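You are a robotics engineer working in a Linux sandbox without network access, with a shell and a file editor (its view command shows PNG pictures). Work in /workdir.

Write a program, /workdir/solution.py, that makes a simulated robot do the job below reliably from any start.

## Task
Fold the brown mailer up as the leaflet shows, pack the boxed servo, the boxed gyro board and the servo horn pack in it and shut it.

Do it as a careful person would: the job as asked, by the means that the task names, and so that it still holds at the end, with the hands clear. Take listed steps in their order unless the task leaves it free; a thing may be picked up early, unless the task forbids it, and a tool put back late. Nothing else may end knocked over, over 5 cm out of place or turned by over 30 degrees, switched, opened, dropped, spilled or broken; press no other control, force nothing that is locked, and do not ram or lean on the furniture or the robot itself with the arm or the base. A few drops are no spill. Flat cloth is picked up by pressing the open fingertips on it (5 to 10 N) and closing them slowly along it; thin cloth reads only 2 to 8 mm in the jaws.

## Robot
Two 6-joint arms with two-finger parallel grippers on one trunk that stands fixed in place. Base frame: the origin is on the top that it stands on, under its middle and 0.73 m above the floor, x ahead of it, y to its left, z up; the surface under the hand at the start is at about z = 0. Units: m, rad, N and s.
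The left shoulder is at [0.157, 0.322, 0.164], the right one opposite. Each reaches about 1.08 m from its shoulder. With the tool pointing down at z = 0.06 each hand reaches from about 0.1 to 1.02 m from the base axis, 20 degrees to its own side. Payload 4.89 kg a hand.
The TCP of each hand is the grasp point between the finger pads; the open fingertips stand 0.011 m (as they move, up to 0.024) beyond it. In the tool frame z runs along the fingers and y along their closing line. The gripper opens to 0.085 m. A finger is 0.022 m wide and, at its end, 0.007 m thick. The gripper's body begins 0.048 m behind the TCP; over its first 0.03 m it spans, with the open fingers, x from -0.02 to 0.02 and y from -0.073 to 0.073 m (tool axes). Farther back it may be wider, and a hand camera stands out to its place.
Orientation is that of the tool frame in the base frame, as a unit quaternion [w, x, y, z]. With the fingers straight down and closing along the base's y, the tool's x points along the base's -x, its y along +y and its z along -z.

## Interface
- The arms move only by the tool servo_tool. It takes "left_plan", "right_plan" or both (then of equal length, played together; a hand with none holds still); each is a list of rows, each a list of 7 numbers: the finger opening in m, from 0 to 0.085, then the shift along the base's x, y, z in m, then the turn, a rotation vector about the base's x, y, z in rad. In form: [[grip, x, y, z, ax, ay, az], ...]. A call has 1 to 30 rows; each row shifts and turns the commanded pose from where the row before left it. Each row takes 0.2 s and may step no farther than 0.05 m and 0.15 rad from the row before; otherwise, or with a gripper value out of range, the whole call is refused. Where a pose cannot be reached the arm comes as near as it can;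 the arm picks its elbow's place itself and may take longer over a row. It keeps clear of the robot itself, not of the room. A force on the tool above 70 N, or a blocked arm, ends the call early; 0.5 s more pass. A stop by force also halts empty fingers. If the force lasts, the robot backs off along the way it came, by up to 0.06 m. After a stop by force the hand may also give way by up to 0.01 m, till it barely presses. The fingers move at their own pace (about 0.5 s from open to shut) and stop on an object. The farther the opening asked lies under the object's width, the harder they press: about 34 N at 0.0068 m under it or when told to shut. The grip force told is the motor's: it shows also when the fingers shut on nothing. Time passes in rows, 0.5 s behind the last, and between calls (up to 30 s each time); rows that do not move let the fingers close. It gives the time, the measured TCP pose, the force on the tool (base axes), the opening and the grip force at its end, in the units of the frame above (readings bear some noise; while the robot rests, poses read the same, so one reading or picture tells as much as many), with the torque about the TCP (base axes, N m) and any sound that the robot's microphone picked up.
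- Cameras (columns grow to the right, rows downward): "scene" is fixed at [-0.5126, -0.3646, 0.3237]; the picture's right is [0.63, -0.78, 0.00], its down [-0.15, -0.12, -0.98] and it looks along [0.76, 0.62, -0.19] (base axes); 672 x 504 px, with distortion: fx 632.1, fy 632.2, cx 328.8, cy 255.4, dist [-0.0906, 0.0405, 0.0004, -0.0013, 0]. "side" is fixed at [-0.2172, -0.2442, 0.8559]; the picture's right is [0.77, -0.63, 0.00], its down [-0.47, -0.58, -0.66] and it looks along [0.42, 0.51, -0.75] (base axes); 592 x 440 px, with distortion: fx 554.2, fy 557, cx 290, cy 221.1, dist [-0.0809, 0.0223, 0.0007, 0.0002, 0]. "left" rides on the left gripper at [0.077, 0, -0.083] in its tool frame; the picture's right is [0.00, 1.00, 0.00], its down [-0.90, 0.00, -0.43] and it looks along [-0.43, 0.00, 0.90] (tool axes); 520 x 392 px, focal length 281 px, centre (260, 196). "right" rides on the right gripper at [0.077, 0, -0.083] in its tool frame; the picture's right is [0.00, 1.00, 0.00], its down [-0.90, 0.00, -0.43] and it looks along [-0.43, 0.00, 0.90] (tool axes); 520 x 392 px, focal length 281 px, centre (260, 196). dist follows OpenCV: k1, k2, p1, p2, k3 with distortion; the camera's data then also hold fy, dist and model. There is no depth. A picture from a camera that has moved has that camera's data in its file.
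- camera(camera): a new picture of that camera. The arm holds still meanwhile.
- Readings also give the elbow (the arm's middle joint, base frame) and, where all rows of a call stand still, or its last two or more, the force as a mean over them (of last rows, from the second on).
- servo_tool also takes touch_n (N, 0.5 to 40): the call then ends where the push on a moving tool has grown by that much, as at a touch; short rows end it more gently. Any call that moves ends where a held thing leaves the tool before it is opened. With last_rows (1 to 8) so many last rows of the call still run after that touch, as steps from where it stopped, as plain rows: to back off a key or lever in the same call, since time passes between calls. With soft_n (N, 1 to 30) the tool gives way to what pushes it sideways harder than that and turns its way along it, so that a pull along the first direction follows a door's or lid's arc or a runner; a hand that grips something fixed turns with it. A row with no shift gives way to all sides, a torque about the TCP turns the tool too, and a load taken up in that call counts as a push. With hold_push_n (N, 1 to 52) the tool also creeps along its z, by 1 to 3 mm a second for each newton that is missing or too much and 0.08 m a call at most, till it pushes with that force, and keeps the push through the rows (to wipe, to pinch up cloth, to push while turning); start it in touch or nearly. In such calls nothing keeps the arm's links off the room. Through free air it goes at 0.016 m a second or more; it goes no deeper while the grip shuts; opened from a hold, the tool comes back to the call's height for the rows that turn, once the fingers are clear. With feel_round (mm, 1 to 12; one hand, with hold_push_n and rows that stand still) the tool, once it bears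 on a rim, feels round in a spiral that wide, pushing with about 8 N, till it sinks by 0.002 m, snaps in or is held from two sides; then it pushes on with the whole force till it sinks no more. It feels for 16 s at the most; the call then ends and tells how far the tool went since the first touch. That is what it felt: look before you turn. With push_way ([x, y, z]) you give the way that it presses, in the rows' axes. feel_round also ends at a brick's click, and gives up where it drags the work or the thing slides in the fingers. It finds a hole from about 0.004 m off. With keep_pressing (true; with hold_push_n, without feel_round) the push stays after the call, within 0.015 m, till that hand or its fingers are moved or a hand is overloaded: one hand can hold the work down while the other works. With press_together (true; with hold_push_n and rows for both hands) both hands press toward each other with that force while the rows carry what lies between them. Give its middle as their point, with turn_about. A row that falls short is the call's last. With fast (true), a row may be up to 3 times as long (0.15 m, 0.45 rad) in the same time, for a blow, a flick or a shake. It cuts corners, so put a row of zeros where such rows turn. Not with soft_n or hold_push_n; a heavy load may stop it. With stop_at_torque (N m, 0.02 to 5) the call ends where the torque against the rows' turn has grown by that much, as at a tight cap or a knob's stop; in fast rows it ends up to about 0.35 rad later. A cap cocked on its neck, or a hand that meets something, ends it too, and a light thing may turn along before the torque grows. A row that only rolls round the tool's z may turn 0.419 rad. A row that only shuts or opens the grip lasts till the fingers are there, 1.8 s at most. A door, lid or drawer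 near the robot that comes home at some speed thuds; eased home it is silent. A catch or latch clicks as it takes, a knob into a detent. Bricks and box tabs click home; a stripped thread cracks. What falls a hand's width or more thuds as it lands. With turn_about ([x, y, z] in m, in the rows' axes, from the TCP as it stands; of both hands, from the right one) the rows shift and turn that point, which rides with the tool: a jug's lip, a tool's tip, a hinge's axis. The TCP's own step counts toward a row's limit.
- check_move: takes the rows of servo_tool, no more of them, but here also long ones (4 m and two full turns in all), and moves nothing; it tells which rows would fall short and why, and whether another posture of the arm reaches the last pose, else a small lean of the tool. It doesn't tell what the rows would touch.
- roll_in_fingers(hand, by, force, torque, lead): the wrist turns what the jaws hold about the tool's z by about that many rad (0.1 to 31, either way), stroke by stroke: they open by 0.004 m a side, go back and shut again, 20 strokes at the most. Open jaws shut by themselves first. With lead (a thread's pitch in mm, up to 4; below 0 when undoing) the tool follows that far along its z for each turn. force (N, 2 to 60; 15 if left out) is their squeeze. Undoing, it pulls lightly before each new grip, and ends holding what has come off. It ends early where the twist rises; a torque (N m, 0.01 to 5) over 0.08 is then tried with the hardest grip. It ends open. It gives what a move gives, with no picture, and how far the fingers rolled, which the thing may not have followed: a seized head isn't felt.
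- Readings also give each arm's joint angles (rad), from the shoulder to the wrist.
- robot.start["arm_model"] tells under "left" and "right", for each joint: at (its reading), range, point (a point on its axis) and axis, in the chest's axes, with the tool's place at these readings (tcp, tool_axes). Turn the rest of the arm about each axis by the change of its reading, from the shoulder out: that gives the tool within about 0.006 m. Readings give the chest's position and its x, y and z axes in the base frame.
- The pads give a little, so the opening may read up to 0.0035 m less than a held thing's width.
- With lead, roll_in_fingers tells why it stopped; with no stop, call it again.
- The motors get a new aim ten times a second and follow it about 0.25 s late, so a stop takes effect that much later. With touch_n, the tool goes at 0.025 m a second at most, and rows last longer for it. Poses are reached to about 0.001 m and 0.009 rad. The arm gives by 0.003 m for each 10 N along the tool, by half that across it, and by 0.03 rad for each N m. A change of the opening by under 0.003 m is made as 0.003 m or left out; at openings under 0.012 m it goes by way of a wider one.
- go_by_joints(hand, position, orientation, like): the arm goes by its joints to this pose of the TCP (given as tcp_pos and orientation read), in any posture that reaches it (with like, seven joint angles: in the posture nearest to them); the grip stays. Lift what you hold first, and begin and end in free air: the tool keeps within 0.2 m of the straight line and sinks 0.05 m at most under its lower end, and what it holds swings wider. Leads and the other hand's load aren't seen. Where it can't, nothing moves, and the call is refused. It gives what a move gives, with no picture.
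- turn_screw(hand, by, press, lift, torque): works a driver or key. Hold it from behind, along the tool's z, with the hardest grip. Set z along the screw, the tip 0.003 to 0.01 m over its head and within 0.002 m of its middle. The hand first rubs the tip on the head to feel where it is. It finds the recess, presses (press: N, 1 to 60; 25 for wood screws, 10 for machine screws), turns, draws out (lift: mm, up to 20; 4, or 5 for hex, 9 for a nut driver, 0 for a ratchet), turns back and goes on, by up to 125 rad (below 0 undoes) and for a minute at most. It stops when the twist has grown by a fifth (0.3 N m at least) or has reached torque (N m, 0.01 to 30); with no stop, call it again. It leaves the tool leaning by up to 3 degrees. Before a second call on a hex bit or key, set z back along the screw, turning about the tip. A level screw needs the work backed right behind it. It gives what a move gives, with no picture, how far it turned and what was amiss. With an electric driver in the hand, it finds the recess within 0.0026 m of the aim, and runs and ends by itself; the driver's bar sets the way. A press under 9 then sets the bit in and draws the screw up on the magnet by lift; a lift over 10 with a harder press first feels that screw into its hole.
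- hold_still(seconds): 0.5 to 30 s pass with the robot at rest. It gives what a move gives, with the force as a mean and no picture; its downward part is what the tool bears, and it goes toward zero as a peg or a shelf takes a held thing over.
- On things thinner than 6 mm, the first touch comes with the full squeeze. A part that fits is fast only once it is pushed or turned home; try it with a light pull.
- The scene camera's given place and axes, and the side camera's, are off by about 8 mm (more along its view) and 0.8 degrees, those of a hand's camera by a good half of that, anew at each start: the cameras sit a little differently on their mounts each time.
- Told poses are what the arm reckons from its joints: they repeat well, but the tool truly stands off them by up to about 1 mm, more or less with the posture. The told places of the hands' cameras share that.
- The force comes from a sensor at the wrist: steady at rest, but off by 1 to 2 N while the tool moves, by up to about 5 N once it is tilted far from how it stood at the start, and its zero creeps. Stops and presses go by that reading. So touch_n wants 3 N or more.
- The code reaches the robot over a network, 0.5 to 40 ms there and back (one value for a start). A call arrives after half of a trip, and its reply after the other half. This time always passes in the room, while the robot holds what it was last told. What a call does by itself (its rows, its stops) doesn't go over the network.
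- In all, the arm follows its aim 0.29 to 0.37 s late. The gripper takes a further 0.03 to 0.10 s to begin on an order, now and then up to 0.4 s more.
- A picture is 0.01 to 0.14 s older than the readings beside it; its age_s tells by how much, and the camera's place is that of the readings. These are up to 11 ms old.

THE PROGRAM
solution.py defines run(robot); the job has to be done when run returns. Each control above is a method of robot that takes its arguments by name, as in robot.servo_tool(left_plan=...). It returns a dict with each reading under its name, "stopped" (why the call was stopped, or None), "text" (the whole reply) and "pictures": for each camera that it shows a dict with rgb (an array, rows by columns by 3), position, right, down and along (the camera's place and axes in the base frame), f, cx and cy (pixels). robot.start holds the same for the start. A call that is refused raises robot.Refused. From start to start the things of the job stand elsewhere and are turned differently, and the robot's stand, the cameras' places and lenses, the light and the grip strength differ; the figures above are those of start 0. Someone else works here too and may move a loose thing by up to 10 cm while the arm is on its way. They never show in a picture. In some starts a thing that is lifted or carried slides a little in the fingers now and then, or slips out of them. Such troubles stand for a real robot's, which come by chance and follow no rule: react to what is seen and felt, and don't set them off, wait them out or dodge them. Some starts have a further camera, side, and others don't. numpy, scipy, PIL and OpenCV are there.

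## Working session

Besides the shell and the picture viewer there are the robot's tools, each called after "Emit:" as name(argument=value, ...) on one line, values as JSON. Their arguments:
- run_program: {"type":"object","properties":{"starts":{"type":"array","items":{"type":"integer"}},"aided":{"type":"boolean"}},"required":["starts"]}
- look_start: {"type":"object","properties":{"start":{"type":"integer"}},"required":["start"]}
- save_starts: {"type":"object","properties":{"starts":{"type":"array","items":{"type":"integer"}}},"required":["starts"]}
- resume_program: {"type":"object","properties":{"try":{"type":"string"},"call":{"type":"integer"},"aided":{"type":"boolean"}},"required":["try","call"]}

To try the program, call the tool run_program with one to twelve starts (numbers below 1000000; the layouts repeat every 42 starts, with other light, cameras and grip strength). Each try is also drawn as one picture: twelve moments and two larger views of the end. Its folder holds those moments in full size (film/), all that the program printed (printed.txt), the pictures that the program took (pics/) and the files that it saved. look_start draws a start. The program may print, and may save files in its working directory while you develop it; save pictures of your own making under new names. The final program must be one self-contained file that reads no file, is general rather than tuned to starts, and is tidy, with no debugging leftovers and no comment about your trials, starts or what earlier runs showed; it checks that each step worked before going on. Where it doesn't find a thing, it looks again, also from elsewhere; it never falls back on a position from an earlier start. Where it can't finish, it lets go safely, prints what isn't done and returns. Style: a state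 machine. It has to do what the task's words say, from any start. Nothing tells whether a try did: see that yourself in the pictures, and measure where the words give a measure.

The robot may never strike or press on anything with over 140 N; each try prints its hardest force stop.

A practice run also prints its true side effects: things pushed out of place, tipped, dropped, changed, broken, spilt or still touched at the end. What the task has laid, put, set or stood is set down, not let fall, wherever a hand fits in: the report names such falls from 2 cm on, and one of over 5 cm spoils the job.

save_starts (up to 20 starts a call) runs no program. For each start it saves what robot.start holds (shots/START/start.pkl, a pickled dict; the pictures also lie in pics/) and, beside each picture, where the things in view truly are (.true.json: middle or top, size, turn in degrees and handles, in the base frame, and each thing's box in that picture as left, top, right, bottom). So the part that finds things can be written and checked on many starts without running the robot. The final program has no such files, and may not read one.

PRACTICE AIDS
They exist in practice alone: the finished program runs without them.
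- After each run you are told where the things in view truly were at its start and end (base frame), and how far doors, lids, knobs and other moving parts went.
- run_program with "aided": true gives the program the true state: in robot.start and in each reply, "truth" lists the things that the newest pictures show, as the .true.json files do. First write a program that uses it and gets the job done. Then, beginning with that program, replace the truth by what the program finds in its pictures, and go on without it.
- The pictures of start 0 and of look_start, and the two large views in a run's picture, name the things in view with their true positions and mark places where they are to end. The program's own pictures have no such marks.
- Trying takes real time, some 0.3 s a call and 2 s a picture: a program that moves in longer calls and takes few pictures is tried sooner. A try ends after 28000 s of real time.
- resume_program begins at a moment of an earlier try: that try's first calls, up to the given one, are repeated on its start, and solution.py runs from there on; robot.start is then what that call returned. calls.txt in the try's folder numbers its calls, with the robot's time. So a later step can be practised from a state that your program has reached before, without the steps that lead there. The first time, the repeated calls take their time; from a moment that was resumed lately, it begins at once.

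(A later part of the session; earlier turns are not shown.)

```bash
cd /workdir && cat parts/p5_pictures.py parts/p6_room.py parts/p7_find.py parts/p8_eyes.py
```

```text
# ---------------------------------------------------------------- pictures

SIGHT_LINE = unit([-0.24, 0, 0.97])
FIELD_OF_VIEW = np.array([0.88, 0.66])
CARD_WARMTH = 0.48
MOUNT_SPREAD = np.array([0.003, 0.003, 0.004, 0.006, 0.006, 0.006])


def camera_pose(pose):
    return pose[0] + pose[1] @ CAMERA_PLACE, pose[1] @ CAMERA_AXES


def unblocked(eye, points, shapes):
    """Which points can be seen from the eye past all the balls."""
    centres = (shapes[:, :3] - eye).astype(np.float32)
    apart = np.linalg.norm(centres, axis=1) > shapes[:, 3] + 0.025
    centres, radii = centres[apart], shapes[apart, 3] + 0.003
    far = np.linalg.norm(points - eye, axis=1, keepdims=True).astype(np.float32)
    toward = ((points - eye) / far).astype(np.float32) @ centres.T
    along = np.clip(toward, 0, far)
    return np.all(along * (along - 2 * toward) > (radii ** 2 - (centres ** 2).sum(1)).astype(np.float32), axis=1)


def in_view(camera, points, shapes):
    seen = (points - camera[0]) @ camera[1]
    return np.all(np.abs(seen[:, :2]) < FIELD_OF_VIEW * seen[:, 2:], axis=1) & unblocked(camera[0], points, shapes)


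def view_poses(target, distance, slants):
    """TCP poses that aim the hand's camera at a target, from each (tilt, bearing) in degrees."""
    for tilt, bearing in slants:
        back = np.cos(tilt * DEG) * UP + np.sin(tilt * DEG) * heading(bearing * DEG)
        for side in range(0, 360, 20):
            upright = tool_axes(side * DEG)
            axis = np.cross(upright @ SIGHT_LINE, -back)
            axes = turn(axis / np.sinc(np.arcsin(np.linalg.norm(axis)) / np.pi)) @ upright
            yield target + distance * back - axes @ CAMERA_PLACE, axes


class Picture:
    """A hand camera's picture, with the parts that the robot itself hides."""

    def __init__(self, hand, data, shapes):
        self.hand = hand
        self.rgb = np.asarray(data["rgb"])
        self.told = np.array(data["position"]), np.column_stack([data["right"], data["down"], data["along"]])
        self.focal, self.middle = data["f"], np.array([data["cx"], data["cy"]]) - 0.5
        self.mount(np.zeros(6))
        self.shade = np.log(cv2.GaussianBlur(self.rgb.astype(np.float32), (0, 0), 0.7) + 6)
        rows, columns = self.rgb.shape[:2]
        self.pixels = np.dstack(np.meshgrid(np.arange(columns), np.arange(rows))).astype(np.float32)
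        coarse = self.eye + 2 * self.rays(self.pixels[2::4, 2::4])
        clear = unblocked(self.eye, coarse.reshape(-1, 3), shapes).reshape(coarse.shape[:2]).astype(np.uint8)
        self.clear = cv2.erode(cv2.resize(clear, (columns, rows), interpolation=cv2.INTER_NEAREST), np.ones((9, 9)))

    def mount(self, error):
        """Sets how far the camera sits off its told place and axes."""
        self.eye, self.axes = self.told[0] + self.told[1] @ error[:3], self.told[1] @ turn(error[3:])

    def balance(self, grey):
        """Sets how warm and how green each pixel is beside the table's grey."""
        red, green, blue = np.moveaxis(self.shade - grey, 2, 0)
        self.warm, self.green = np.float32(red - blue), np.float32(green - (red + blue) / 2)
        self.card = self.warm / CARD_WARMTH

    def project(self, points):
        seen = (np.asarray(points) - self.eye) @ self.axes
        return np.where(seen[..., 2:] > 0.02, self.middle + self.focal * seen[..., :2] / seen[..., 2:], -999.0)

    def rays(self, pixels):
        flat = (np.asarray(pixels, float) - self.middle) / self.focal
        return np.concatenate([flat, np.ones_like(flat[..., :1])], -1) @ self.axes.T

    def ground(self, pixels, height=0.0):
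        rays = self.rays(pixels)
        return self.eye + rays * (height - self.eye[2]) / np.minimum(rays[..., 2:], -1e-3)

    def shows(self, pixels):
        return sample(self.clear, pixels, cv2.INTER_NEAREST) > 0


def sample(image, pixels, way=cv2.INTER_LINEAR):
    """The image's values at an array of pixels; zero beyond its rim."""
    pixels = np.asarray(pixels, np.float32)
    rows = pixels.reshape(-1, pixels.shape[-2] if pixels.ndim > 2 else 1, 2)
    values = cv2.remap(image, rows, None, way, borderMode=cv2.BORDER_CONSTANT)
    return values.reshape(pixels.shape[:-1] + image.shape[2:])


# ---------------------------------------------------------------- the table and what stands on it

FLOOR_WARMTH = 0.14
TABLE_BACK = -0.05
GRAIN = 0.02


def table_grey(pictures):
    """The table's colour in these pictures of one camera: the least warm of the common colours before the robot."""
    shades = []
    for picture in pictures:
        spots = picture.ground(picture.pixels[::4, ::4])
        near = (np.abs(spots[..., 0] - 0.18) < 0.16) & (np.abs(spots[..., 1]) < 0.48) & (picture.clear[::4, ::4] > 0)
        shades.append(picture.shade[::4, ::4][near])
    shades = np.vstack(shades)
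    shades -= shades.mean(1, keepdims=True)
    warmth = shades[:, 0] - shades[:, 2]
    return np.median(shades[np.abs(warmth - np.percentile(warmth, 15)) < 0.12], axis=0)


def table_bounds(pictures, mailer):
    """The corners of the table top, within the arms' room: it ends where the warmer floor shows."""
    xs, ys = (np.arange(low, high, 0.005) for low, high in zip(ROOM_LOW, ROOM_HIGH))
    grid = np.dstack([*np.meshgrid(xs, ys, indexing="ij"), np.zeros((len(xs), len(ys)))])
    floor, seen = np.zeros(grid.shape[:2]), np.zeros(grid.shape[:2])
    for picture in pictures:
        pixels = picture.project(grid)
        shown = picture.shows(pixels) & (sample(cv2.dilate(silhouette(picture, mailer), np.ones((9, 9))), pixels) == 0)
        floor += shown * (sample(cv2.GaussianBlur(picture.warm, (0, 0), 1), pixels) > FLOOR_WARMTH)
        seen += shown

    def ends(places, floor, seen, middle):
        gone = (seen.sum(1) > 15) & (floor.sum(1) > 0.6 * seen.sum(1))
        return max([places[0], *places[gone & (places < -middle)]]), min([places[-1], *places[gone & (places > middle)]])

    back, front = ends(xs - 0.12, floor[:, np.abs(ys) < 0.45], seen[:, np.abs(ys) < 0.45], 0.15)
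    rows = (xs > 0.05) & (xs < min(front + 0.1, 0.35))
    right, left = ends(ys, floor[rows].T, seen[rows].T, 0.45)
    return np.array([max(back + 0.12, TABLE_BACK), right]), np.array([front + 0.12, left])


def texture(picture):
    grey = picture.shade.mean(2)
    return grey - cv2.GaussianBlur(grey, (0, 0), 2.5)


def standing_points(first, second):
    """Points on things that stand up from the table, from two pictures taken a little apart."""
    here, there = texture(first), texture(second)
    corners = np.float32([[100, 100], [400, 100], [400, 300], [100, 300]])

    def mean(image):
        return cv2.blur(image, (11, 11))

    def likeness(height):
        warp = cv2.getPerspectiveTransform(np.float32(second.project(first.ground(corners, height))), corners)
        moved, clear = (cv2.warpPerspective(image, warp, here.shape[::-1]) for image in (there, second.clear))
        both = cv2.erode(first.clear * clear, np.ones((11, 11)))
        return both * mean(here * moved) / np.sqrt((mean(here ** 2) + GRAIN ** 2) * (mean(moved ** 2) + GRAIN ** 2))

    heights = first.eye[2] * (1 - 1 / np.arange(0.92, 2.3, 0.025))
    scores = np.array([likeness(height) for height in heights])
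    best, top = scores.argmax(0), scores.max(0)
    rival = np.where(np.abs(np.arange(len(heights))[:, None, None] - best) > 3, scores, 0).max(0)
    standing = (top > 0.7) & (top > rival + 0.15) & (heights[best] > 0.035) & (best < len(heights) - 1)
    return first.ground(first.pixels[standing], heights[best[standing], None])


def obstacle_cloud(points):
    """Thins the points out, drops strays, and carries each down to the table; low ones get a skirt."""
    cells, counts = np.unique(np.round(points / 0.015), axis=0, return_counts=True)
    cells = cells[counts >= 8] * 0.015
    if len(cells):
        cells = cells[cKDTree(cells).query_ball_point(cells, 0.04, return_length=True) >= 8]
    columns = [cells * [1, 1, share] for share in np.linspace(0, 1, 14)]
    skirts = [cells[cells[:, 2] < 0.05] * [1, 1, 0] + 0.022 * heading(angle) for angle in np.arange(8) * np.pi / 4]
    return thinned(np.vstack(columns + skirts + [FAR_AWAY]), 0.0075)


# ---------------------------------------------------------------- finding the parts

BEARINGS = np.array([heading(angle)[:2] for angle in np.arange(24) * np.pi / 12])


def find_parts(picture, name, floor=0.0):
    """Every patch of this part's colour that has its shape, as (misfit in metres, part)."""
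    size, (first_hue, last_hue) = PARTS[name]
    strength, hue = cv2.cartToPolar(picture.warm, 3 * picture.green, angleInDegrees=True)
    strength *= (hue > first_hue) & (hue < last_hue) & (picture.shade.max(2) > np.log(20))
    count, labels = cv2.connectedComponents(np.uint8(strength > 0.17))
    scale = picture.focal / (picture.eye[2] - floor)
    areas = np.bincount(labels[strength > 0.45], minlength=count) / scale ** 2
    found = []
    for label in np.flatnonzero((areas > 0.0002) & (areas < 0.008)):
        pixels = picture.pixels[labels == label]
        if not picture.shows(pixels[:, None] + 2 * BEARINGS[::6]).all():
            continue
        extent = (pixels @ BEARINGS.T).max(0)

        def misses(values):
            corners = picture.project(Part(name, values[:2], values[2], floor).cloud())
            return np.append((corners @ BEARINGS.T).max(0) + values[3] - extent, 2 * values[3])

        middle = picture.ground(pixels.mean(0), floor + size[2] * MM)
        fit = min((least_squares(misses, [*middle[:2], yaw, 0.0], x_scale=[0.01, 0.01, 0.3, 3]) for yaw in (0, 0.8, 1.6, 2.4)),
                  key=lambda result: result.cost)
        far = np.linalg.norm(middle - picture.eye)
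        found.append((np.sqrt(np.mean(fit.fun ** 2)) * far / picture.focal, Part(name, fit.x[:2], fit.x[2], floor)))
    return found


# ---------------------------------------------------------------- finding the mailer

def rim_of(outline, step):
    """Points along a flat outline, and the outline's direction at each."""
    corners = np.array(outline, float)
    points, ways = [], []
    for a, b in zip(corners, np.roll(corners, -1, 0)):
        count = max(1, round(np.linalg.norm(b - a) / step))
        points.append(a + (np.arange(count)[:, None] + 0.5) / count * (b - a))
        ways.append(np.tile(unit(b - a), (count, 1)))
    return np.vstack(points), np.vstack(ways)


RIMS = [rim_of(panel[3], 5.0) for panel in PANELS.values()]
RIM_DOTS, RIM_WAYS = (np.vstack(column) for column in zip(*RIMS))
RIM_OWNERS = np.repeat(np.arange(len(RIMS)), [len(points) for points, _ in RIMS])
FIRMNESS = 9.0


def rim_points(folds):
    """The rims of the folded panels: the points of their outer faces and then of their inner ones, and their directions."""
    frames = panel_frames(folds)
    axes, shifts = (np.array([frames[name][part] for name in PANELS])[RIM_OWNERS] for part in (0, 1))
    outer = np.einsum("nij,nj->ni", axes[:, :, :2], RIM_DOTS) + shifts
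    return np.vstack([outer, outer + CARD * axes[:, :, 2]]), np.einsum("nij,nj->ni", axes[:, :, :2], RIM_WAYS)


def silhouette(picture, mailer):
    mask = np.zeros(picture.clear.shape, np.uint8)
    for name, (axes, shift) in panel_frames(mailer.folds).items():
        corners = np.vstack([lifted(PANELS[name][3], height) for height in (0.0, CARD)]) @ axes.T + shift
        pixels = picture.project(mailer.world(corners))
        if pixels.min() > -998:
            cv2.fillConvexPoly(mask, cv2.convexHull(np.int32(pixels * 16)), 1, shift=4)
    return mask


def normals_in(picture, points, ways):
    pixels = picture.project(points)
    along = picture.project(points + ways * MM) - pixels
    length = np.linalg.norm(along, axis=-1, keepdims=True)
    return pixels, along[..., ::-1] * [1, -1] / np.maximum(length, 1e-6), length[..., 0]


def outline_in(picture, mailer):
    """Rim points that border on the background here: their numbers, pixels and outward normals."""
    places, ways = rim_points(mailer.folds)
    count = len(ways)
    pixels, normals, length = normals_in(picture, mailer.world(places[:count]), ways @ mailer.axes.T)
    others = picture.project(mailer.world(places[count:]))
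    covered = silhouette(picture, mailer)
    found = []
    for outward in (normals, -normals):
        farther = ((others - pixels) * outward).sum(1) > 0
        at = np.where(farther[:, None], others, pixels)
        probes = at[:, None] + outward[:, None] * np.array([2, 4, 7])[:, None]
        free = np.all((sample(covered, probes, cv2.INTER_NEAREST) == 0) & picture.shows(probes), axis=1)
        free &= picture.shows(at - 6 * outward) & (length > 0.4 * np.median(length))
        found.append(((np.arange(count) + count * farther)[free], at[free], outward[free]))
    return [np.concatenate(column) for column in zip(*found)]


def match_outline(picture, mailer, reach):
    """Where the card's colour ends near the expected outline: the points' numbers, pixels, normals, and how many were sought."""
    numbers, pixels, normals = outline_in(picture, mailer)
    if not len(numbers):
        return numbers, pixels, normals, 0
    offsets = np.arange(-reach - 3, reach + 3.1, 0.5)
    profiles = sample(picture.card, pixels[:, None] + normals[:, None] * offsets[:, None])
    drops = cv2.blur(profiles[:, :-4] - profiles[:, 4:], (3, 1))
    best = (drops - 0.004 * np.abs(offsets[2:-2]))[:, 3:-3].argmax(1) + 3
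    window = best[:, None] + np.arange(-3, 4)
    weights = np.maximum(np.take_along_axis(drops, window, 1), 1e-4) ** 2
    shifts = (weights * offsets[2:-2][window]).sum(1) / weights.sum(1)
    found = pixels + normals * shifts[:, None]
    inside, outside = (sample(picture.card, found + normals * away) for away in (-3, 3))
    good = (inside > 0.5) & (inside - outside > 0.35) & picture.shows(found + 3 * normals)
    return numbers[good], found[good], normals[good], len(numbers)


def fit_outline(pictures, mailer, reaches=(9, 4, 2.5), loose=(), mounts=None):
    """Slides the mailer and bends its loose folds onto its outline; with mounts, finds the cameras' errors as well.

    Returns the mailer and the share of its visible outline that agrees."""
    def moved(values):
        if mounts is not None:
            mounts.update(zip(HANDS, values[-12:].reshape(2, 6) * MOUNT_SPREAD))
            for picture in pictures:
                picture.mount(mounts[picture.hand])
        folds = {name: mailer.folds[name] + 12 * change for name, change in zip(loose, values[3:])}
        return Mailer(mailer.centre[:2] + values[:2] * 0.01, mailer.yaw + values[2] * 0.06, mailer.folds | folds)

    def misses(values):
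        trial = moved(values)
        places = trial.world(rim_points(trial.folds)[0])
        return np.concatenate([((picture.project(places[numbers]) - pixels) * normals).sum(1)
                               for picture, (numbers, pixels, normals, _) in zip(pictures, matches)])

    values = np.concatenate([np.zeros(3 + len(loose))] + [mounts[hand] / MOUNT_SPREAD for hand in mounts or ()])
    for reach in reaches:
        matches = [match_outline(picture, moved(values), reach) for picture in pictures]
        for _ in range(4):
            now = misses(values)
            slopes = np.column_stack([misses(values + step) - now for step in 0.01 * np.eye(len(values))]) / 0.01
            weighted = slopes.T / (1 + (now / (0.3 * reach)) ** 2)
            values = values - np.linalg.solve(weighted @ slopes + FIRMNESS * np.eye(len(values)), weighted @ now + FIRMNESS * values)
    agreeing = (np.abs(misses(values)) < 1.5).sum()
    return moved(values), agreeing / max(60, sum(match[3] for match in matches))


def search_mailer(pictures, mailer, spread, turns):
    """The place within spread, and the turn among these, at which the mailer covers the most card colour."""
    body = mailer.local(mailer.cloud())[::9]
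    hull = RIM_DOTS[::5]
    around = lifted(np.vstack([hull + 16 * heading(angle)[:2] for angle in np.arange(6) * np.pi / 3]), 0.0)
    around = around[cKDTree(mailer.local(mailer.cloud())[:, :2]).query(around[:, :2])[0] > 14][::2]
    shifts = lifted(np.dstack(np.meshgrid(*[np.arange(-spread, spread + 0.001, 0.01)] * 2)).reshape(-1, 2), 0.0)
    votes = [cv2.GaussianBlur((np.clip(2 * picture.card, 0.5, 1.5) * 2 - 2) * picture.clear, (0, 0), 2) for picture in pictures]
    best = (-np.inf, None)
    for angle in turns:
        trial = Mailer(mailer.centre, mailer.yaw + angle * DEG, mailer.folds)
        scores = sum(sign * sample(vote, picture.project(trial.world(points) + shifts[:, None])).mean(1)
                     for picture, vote in zip(pictures, votes) for points, sign in ((body, 1), (around, -0.5)))
        if scores.max() > best[0]:
            best = scores.max(), Mailer(trial.centre + shifts[scores.argmax()], trial.yaw, trial.folds)
    return best[1]


# ---------------------------------------------------------------- looking

SURVEY = [("right", (0.24, -0.62)), ("right", (0.22, -0.2)), ("right", (0.48, -0.05)),
          ("left", (0.48, 0.33)), ("left", (0.24, 0.5)), ("left", (0.22, 0.12))]
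SURVEY_HEIGHT, CLEAR_HEIGHT = 0.58, 0.35
FROM_ABOVE = [(0, 0), (9, 0), (9, 90), (9, 180), (9, 270)]
FROM_AROUND = [(25, bearing) for bearing in range(0, 360, 45)]
UNSEEN_ROOF = np.array([(x, y, 0.28) for x in np.arange(-0.3, 0.7, 0.04) for y in np.arange(-0.9, 0.9, 0.04) if not -0.2 < x < 0.42])
PATCH = lifted(list(itertools.product(np.linspace(-1, 1, 7), repeat=2)), 0.0)
PART_MISFIT = 0.006


class Eyes:
    """Takes pictures with the hands' cameras and chooses where from."""

    def __init__(self, arms):
        self.arms = arms
        self.mounts = {hand: np.zeros(6) for hand in HANDS}
        self.greys = {}

    def take(self, hand):
        data = self.arms.robot.camera(camera=hand)["pictures"][hand]
        picture = Picture(hand, data, np.vstack([self.arms.body(name).whole for name in HANDS] + [POLE]))
        picture.mount(self.mounts[hand])
        if hand in self.greys:
            picture.balance(self.greys[hand])
        return picture

    def best_view(self, neighbours, points, distance, slants, cloud):
        """(share of the points in sight, hand, pose) of the best view by one of the hands, each beside its neighbour."""
        target = (points.min(0) + points.max(0)) / 2
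        best = (-np.inf, 0.0, None, None)
        for hand, neighbour in neighbours.items():
            opening = self.arms.opening(hand)
            space = Surroundings(hand, opening, neighbour, cloud, 0.03)
            for pose in view_poses(target, distance, slants):
                joints = solve_joints(hand, pose)
                if joints is None:
                    continue
                shapes = np.vstack([Body(hand, joints, opening).whole, neighbour.whole, POLE])
                share = in_view(camera_pose(pose), points, shapes).mean()
                score = share - 0.1 * np.linalg.norm((joints - self.arms.joints(hand)) * JOINT_WEIGHT)
                if score > best[0] and space.room(joints) > 0.005:
                    best = score, share, hand, pose
        return best[1:]

    def settle_colours(self, pictures):
        self.greys = {hand: table_grey([picture for picture in pictures if picture.hand == hand]) for hand in HANDS}
        for picture in pictures:
            picture.balance(self.greys[picture.hand])

    def find_blank(self, pictures):
        """The flat mailer in pictures of the whole table, or None; it also shows how the cameras sit."""
        spots = np.vstack([picture.ground(picture.pixels[::4, ::4])[(picture.card[::4, ::4] > 0.8) & (picture.clear[::4, ::4] > 0)]
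                           for picture in pictures])
        spots = thinned(spots[(np.abs(spots[:, 0] - 0.25) < 0.3) & (np.abs(spots[:, 1]) < 0.9)], 0.01)
        for _ in range(3):
            if len(spots) < 100:
                break
            crowds = cKDTree(spots).query_ball_point(spots, 0.16, return_length=True)
            rough = search_mailer(pictures, Mailer(spots[crowds.argmax()], 0), 0.14, range(0, 360, 6))
            blank, agreement = fit_outline(pictures, rough)
            if agreement > 0.45:
                return fit_outline(pictures, blank, (4, 2.5, 2.5), mounts=self.mounts)[0]
            spots = spots[np.linalg.norm(spots - spots[crowds.argmax()], axis=1) > 0.2]
        return None


def best_part(pictures, name, scene, near=None):
    """The best sighting of a part on the table in the pictures, or None."""
    found = [(misfit + (0.01 * np.linalg.norm(part.centre - near.centre) if near else 0), part)
             for picture in pictures for misfit, part in find_parts(picture, name)
             if misfit < PART_MISFIT and scene.inset(part.centre) > -0.01]
    if not found:
        return None
    part = min(found, key=lambda sighting: sighting[0])[1]
    return Part(name, part.centre, near.yaw + wrap(2 * (part.yaw - near.yaw)) / 2) if near else part
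```

```bash
cd /workdir && cat parts/p9_work.py
```

```text
# ---------------------------------------------------------------- working

SKIMMING = 0.001


class Worker:
    """Carries strokes out, moves the mailer and the parts about, and keeps the scene up to date."""

    def __init__(self, robot):
        self.arms = Arms(robot)
        self.eyes = Eyes(self.arms)
        self.scene = None
        self.holder, self.hold = None, None
        self.carrier, self.load = None, None
        self.trails = {hand: [] for hand in HANDS}

    # moving

    def cloud(self):
        return self.scene.cloud() if self.scene else UNSEEN_ROOF

    def travel(self, hand, pose):
        self.trails[hand] = []
        for _ in range(3):
            arrived = self.arms.travel(hand, pose, self.cloud(), 0.035 if hand == self.carrier else 0.02)
            self.check_load()
            if arrived:
                return
        raise Trouble(f"the {hand} hand did not get to its place")

    def retire(self, hand):
        if self.arms.miss(hand, RESTS[hand]) > 0.01:
            self.travel(hand, RESTS[hand])

    def go(self, hand, pose, opening=None):
        """Takes a hand to a pose, with the other one out of the way unless it holds the mailer."""
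        if self.holder != other(hand):
            self.retire(other(hand))
        if opening is not None:
            self.arms.grip[hand] = opening
        self.travel(hand, pose)

    def through(self, hand, keys, step, **options):
        """Goes through (pose, opening) keys; card that slips off the fingers on the way is no reason to stop."""
        self.trails[hand] += keys
        for _ in range(8):
            poses, openings = zip(*keys)
            if self.arms.follow(hand, poses, step, None if hand == self.carrier else openings, **options):
                return
            self.check_load()
            if "left the tool" not in self.arms.reading["stopped"]:
                break
            reached = np.argmin([self.arms.miss(hand, pose) + abs(self.arms.opening(hand) - opening) for pose, opening in keys])
            keys = keys[min(reached + 1, len(keys) - 1):]
        misses = [self.arms.miss(hand, pose) for pose, _ in self.trails[hand]]
        del self.trails[hand][max(1, int(np.argmin(misses))):]
        raise Trouble(f"the {hand} hand was stopped")

    def play(self, hand, keys, step=0.02, frame=None, shift=0.0, **options):
        placed = [((frame or self.scene.mailer).place(pose), opening) for pose, opening, _ in keys]
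        self.through(hand, [((place + shift, axes), opening) for (place, axes), opening in placed], step, **options)

    def feel_down(self, hand, depth, force=4):
        if self.arms.shift(hand, -depth * UP, 0.002, touch_n=force):
            raise Trouble(f"the {hand} hand felt nothing under it")

    def approach(self, hand, stroke):
        """Comes to the start of a stroke on the mailer, with a last glance at it on the way."""
        pose, opening, _ = stroke.parts["come"][0]
        self.go(hand, self.scene.mailer.place(pose), None if hand == self.carrier else opening)
        self.glance(hand)
        self.play(hand, stroke.parts["come"])

    def leave(self, hand, stroke):
        self.play(hand, stroke.parts["leave"], 0.025)
        self.trails[hand] = []

    def back_out(self):
        """Puts down what is carried, and takes both hands out of the mailer the way they went in."""
        if self.carrier:
            self.put_aside()
        for hand in sorted(HANDS, key=lambda name: name == self.holder):
            if hand == self.holder:
                self.release()
            elif self.trails[hand]:
                poses, openings = zip(*self.trails[hand][::-1])
                self.trails[hand], self.arms.aim[hand] = [], self.arms.pose(hand)
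                self.arms.follow(hand, poses, 0.012, openings)

    # looking

    def view(self, points, distance, slants, hands=HANDS):
        """A picture of the points from the best free place, or None."""
        if self.holder:
            neighbours = {other(self.holder): self.arms.body(self.holder)}
            share, hand, pose = self.eyes.best_view(neighbours, points, distance, slants, self.cloud())
            if share < 0.8:
                self.release()
        if not self.holder:
            neighbours = {hand: RESTING[other(hand)] for hand in hands}
            share, hand, pose = self.eyes.best_view(neighbours, points, distance, slants, self.cloud())
        if hand is None:
            return None
        self.go(hand, pose)
        return self.eyes.take(hand)

    def survey(self, slants):
        """Finds the table, what stands on it, the flat mailer and the parts."""
        for hand in HANDS:
            self.arms.shift(hand, max(0.0, CLEAR_HEIGHT - self.arms.aim[hand][0][2]) * UP, 0.045)
        pairs = []
        for hand, spot in SURVEY:
            first = self.view(np.array([*spot, 0.0]) + 0.28 * PATCH, SURVEY_HEIGHT, slants, (hand,))
            if first:
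                place, axes = self.arms.aim[hand]
                self.arms.follow(hand, [(place + [-0.035, 0.035, 0], axes)] * 2, 0.03)
                pairs.append((first, self.eyes.take(hand)))
        pictures = [picture for pair in pairs for picture in pair]
        self.eyes.settle_colours(pictures)
        blank = self.eyes.find_blank(pictures)
        if blank is None:
            raise Trouble("the mailer is not in sight")
        standing = np.vstack([standing_points(*pair) for pair in pairs])
        table = Scene(table_bounds(pictures[::2], blank), FAR_AWAY, blank)
        parts = {name: part for name in PARTS for part in [best_part(pictures, name, table)] if part}
        known = cKDTree(np.vstack([blank.cloud()] + [part.cloud() for part in parts.values()])[:, :2])
        standing = standing[(standing[:, 2] > 0.07) | (known.query(standing[:, :2])[0] > 0.015)]
        self.scene = Scene((table.low, table.high), obstacle_cloud(standing), blank)
        self.scene.parts = parts

    def glance(self, hand):
        """Corrects the mailer's place by a picture from where the hand is."""
        expected = self.scene.mailer
        found, agreement = fit_outline([self.eyes.take(hand)], expected, (14, 6, 3))
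        if agreement > 0.5 and found.apart(expected) < 0.008:
            self.scene.mailer = found

    def look(self, **expected):
        """Measures where the mailer lies, and the folds that should have come to these angles."""
        mailer = self.scene.mailer = Mailer(self.scene.mailer.centre, self.scene.mailer.yaw, self.scene.mailer.folds | expected)
        picture = self.view(mailer.cloud()[::8], 0.42, FROM_ABOVE)
        rough = mailer
        if not any(mailer.folds.values()):
            rough = search_mailer([picture], mailer, 0.06, range(-28, 29, 4))
        self.scene.mailer, agreement = fit_outline([picture], rough, (14, 6, 3), tuple(expected))

    def find_part(self, name):
        """Looks for a part where it was last, and then all over the table."""
        last = self.scene.parts.pop(name, None)
        spots = [(last.centre[:2], 0.4)] if last else []
        spots += [(spot, 0.5) for _, spot in SURVEY]
        for slants in (FROM_ABOVE, FROM_AROUND):
            for spot, distance in spots:
                picture = self.view(np.array([*spot, 0.0]) + 0.4 * distance * PATCH, distance, slants)
                part = picture and best_part([picture], name, self.scene, last)
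                if part:
                    self.scene.parts[name] = part
                    return part
        raise Trouble(f"the {name} is not in sight")

    # holding and moving the mailer

    def take_hold(self, hand, hold):
        if (hand, hold.spot) == (self.holder, self.hold and self.hold.spot):
            return
        self.release()
        self.approach(hand, hold)
        self.holder, self.hold = hand, hold
        if "press" in hold.notes:
            self.arms.shift(hand, -0.02 * UP, 0.004, touch_n=5)
            self.arms.stand(hand, 6, hold_push_n=hold.notes["press"], keep_pressing=True, push_way=[0, 0, -1])
            held = self.arms.force(hand)[2] > 0.5 * hold.notes["press"]
        else:
            self.arms.set_grip(hand, 0.0, 3)
            held = 0.0012 < self.arms.opening(hand) < 0.006
        if not held:
            raise Trouble("the mailer is not held")

    def release(self):
        if self.holder:
            hand, keys = self.holder, self.hold.parts["come"]
            self.holder, self.hold = None, None
            self.arms.set_grip(hand, keys[0][1], 3)
            self.play(hand, keys[::-1], 0.03)
            self.trails[hand] = []

    def prepare(self, operation, *later):
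        """A fit for an operation, with the mailer moved to where there is one and the parts out of the way."""
        scene, fit = self.scene, None
        if self.holder:
            kept = [hold for hold in operation.holds if hold.spot == self.hold.spot]
            fit = kept and scene.fit(scene.mailer, Operation(operation.strokes, kept, (other(self.holder),)), 0.003)
        fit = fit or scene.fit(scene.mailer, operation)
        if not fit:
            self.carry(operation, *later)
            fit = scene.fit(scene.mailer, operation, -0.004)
            if not fit:
                raise Trouble("the arms have no room")
        self.clear_away(footprint(scene.mailer, fit, operation.card))
        if fit.hold:
            self.take_hold(other(fit.hand), fit.hold)
        else:
            self.release()
        return fit

    def carry(self, *operations):
        """Slides the mailer, held by its front wall, to the nearest place that suits the operations."""
        self.release()
        for count in range(len(operations), 0, -1):
            for station in itertools.islice(self.scene.stations(operations[:count], self.scene.mailer, 0.012), 6):
                plan = self.scene.plan_carry(self.scene.mailer, station)
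                if plan:
                    fit, places = plan
                    low = card_dots(station.folds)
                    self.clear_away(np.vstack([place.world(low[low[:, 2] < 30]) for place in places]))
                    self.take_hold(fit.hand, fit.stroke)
                    grip = fit.stroke.parts["hold"][0][0]
                    arrived = self.arms.follow(fit.hand, [place.place(grip) for place in places], 0.014)
                    stand = min(places, key=lambda place: self.arms.miss(fit.hand, place.place(grip)))
                    self.scene.mailer = Mailer(stand.centre, stand.yaw, self.scene.mailer.folds)
                    if not arrived or not self.arms.squeezes(fit.hand):
                        raise Trouble("the mailer did not come along")
                    self.release()
                    return
        raise Trouble("there is no place with room for the arms")

    def push_blank(self, fit):
        hand, stroke = fit.hand, fit.stroke
        self.approach(hand, stroke)
        self.feel_down(hand, 0.016)
        keys = stroke.parts["push"]
        table = self.arms.pose(hand)[0][2] - keys[0][0][0][2]
        self.arms.shift(hand, SKIMMING * UP)
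        self.play(hand, keys, 0.01, shift=(table + SKIMMING) * UP)
        self.leave(hand, stroke)

    # handling the parts

    def clear_away(self, busy):
        """Parks the parts that lie in the way."""
        tree = cKDTree(busy[:, :2])
        for name, part in list(self.scene.parts.items()):
            if tree.query(part.cloud()[:, :2])[0].min() < 0.025:
                self.park(name, busy)

    def park(self, name, busy=FAR_AWAY):
        self.release()
        plan = self.scene.plan_parking(self.scene.parts[name], busy)
        if plan is None:
            raise Trouble(f"the {name} cannot be moved")
        grasp, place = plan
        self.pick(name, grasp)
        self.set_on_table(place)

    def pick(self, name, grasp):
        hand, keys, span = grasp.hand, grasp.stroke.parts["come"], grasp.stroke.notes["span"]
        expected = self.scene.parts[name]
        self.go(hand, expected.place(keys[0][0]), keys[0][1])
        part = best_part([self.eyes.take(hand)], name, self.scene, expected)
        if part is None or np.linalg.norm(part.centre - expected.centre) > 0.02:
            self.find_part(name)
            raise Trouble(f"the {name} has been moved")
        self.scene.parts[name] = part
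        if not self.scene.fit_grasp(part, [grasp.stroke], (hand,)):
            raise Trouble(f"the {name} lies out of this grasp's reach")
        self.play(hand, keys, frame=part)
        self.arms.set_grip(hand, span - 0.004, 4)
        if not self.arms.squeezes(hand) or abs(self.arms.opening(hand) - span) > 0.005:
            raise Trouble(f"the {name} is not in the fingers")
        self.carrier, self.load = hand, (name, grasp.stroke)
        del self.scene.parts[name]
        self.play(hand, keys[::-1], frame=part)
        self.check_load()

    def check_load(self):
        """Notes a part that has slipped out of the fingers as lying under the hand."""
        hand = self.carrier
        if hand and not self.arms.squeezes(hand):
            name = self.load[0]
            self.carrier, self.load, self.trails[hand] = None, None, self.trails[hand][:1]
            self.scene.parts[name] = Part(name, self.arms.tip(hand), 0.0)
            raise Trouble(f"the {name} has slipped out")

    def set_down(self, frame, keys, opening):
        """Lowers the carried part along the keys till it bears, and lets go of it."""
        hand = self.carrier
        self.play(hand, keys, frame=frame)
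        self.arms.shift(hand, -0.022 * UP, 0.002, touch_n=3)
        self.check_load()
        self.carrier, self.load = None, None
        self.arms.set_grip(hand, opening, 3)

    def set_on_table(self, place):
        hand, (name, stroke) = self.carrier, self.load
        first, _, (last, opening, folds) = keys = stroke.parts["come"]
        self.go(hand, place.place(first[0]))
        self.set_down(place, [first, ((last[0] + 0.012 * UP, last[1]), opening, folds)], opening)
        self.scene.parts[name] = place
        self.play(hand, keys[-2::-1], frame=place)
        self.trails[hand] = []

    def put_aside(self):
        """Sets the carried part down on the nearest free place of the table."""
        hand, (name, stroke) = self.carrier, self.load
        self.through(hand, self.trails[hand][:1] or [(self.arms.pose(hand), 0.0)], 0.012)
        place = self.scene.free_place(Part(name, self.arms.tip(hand), 0.0), hand, stroke, FAR_AWAY)
        if place is None:
            raise Trouble(f"there is no free place for the {name}")
        self.set_on_table(place)
```

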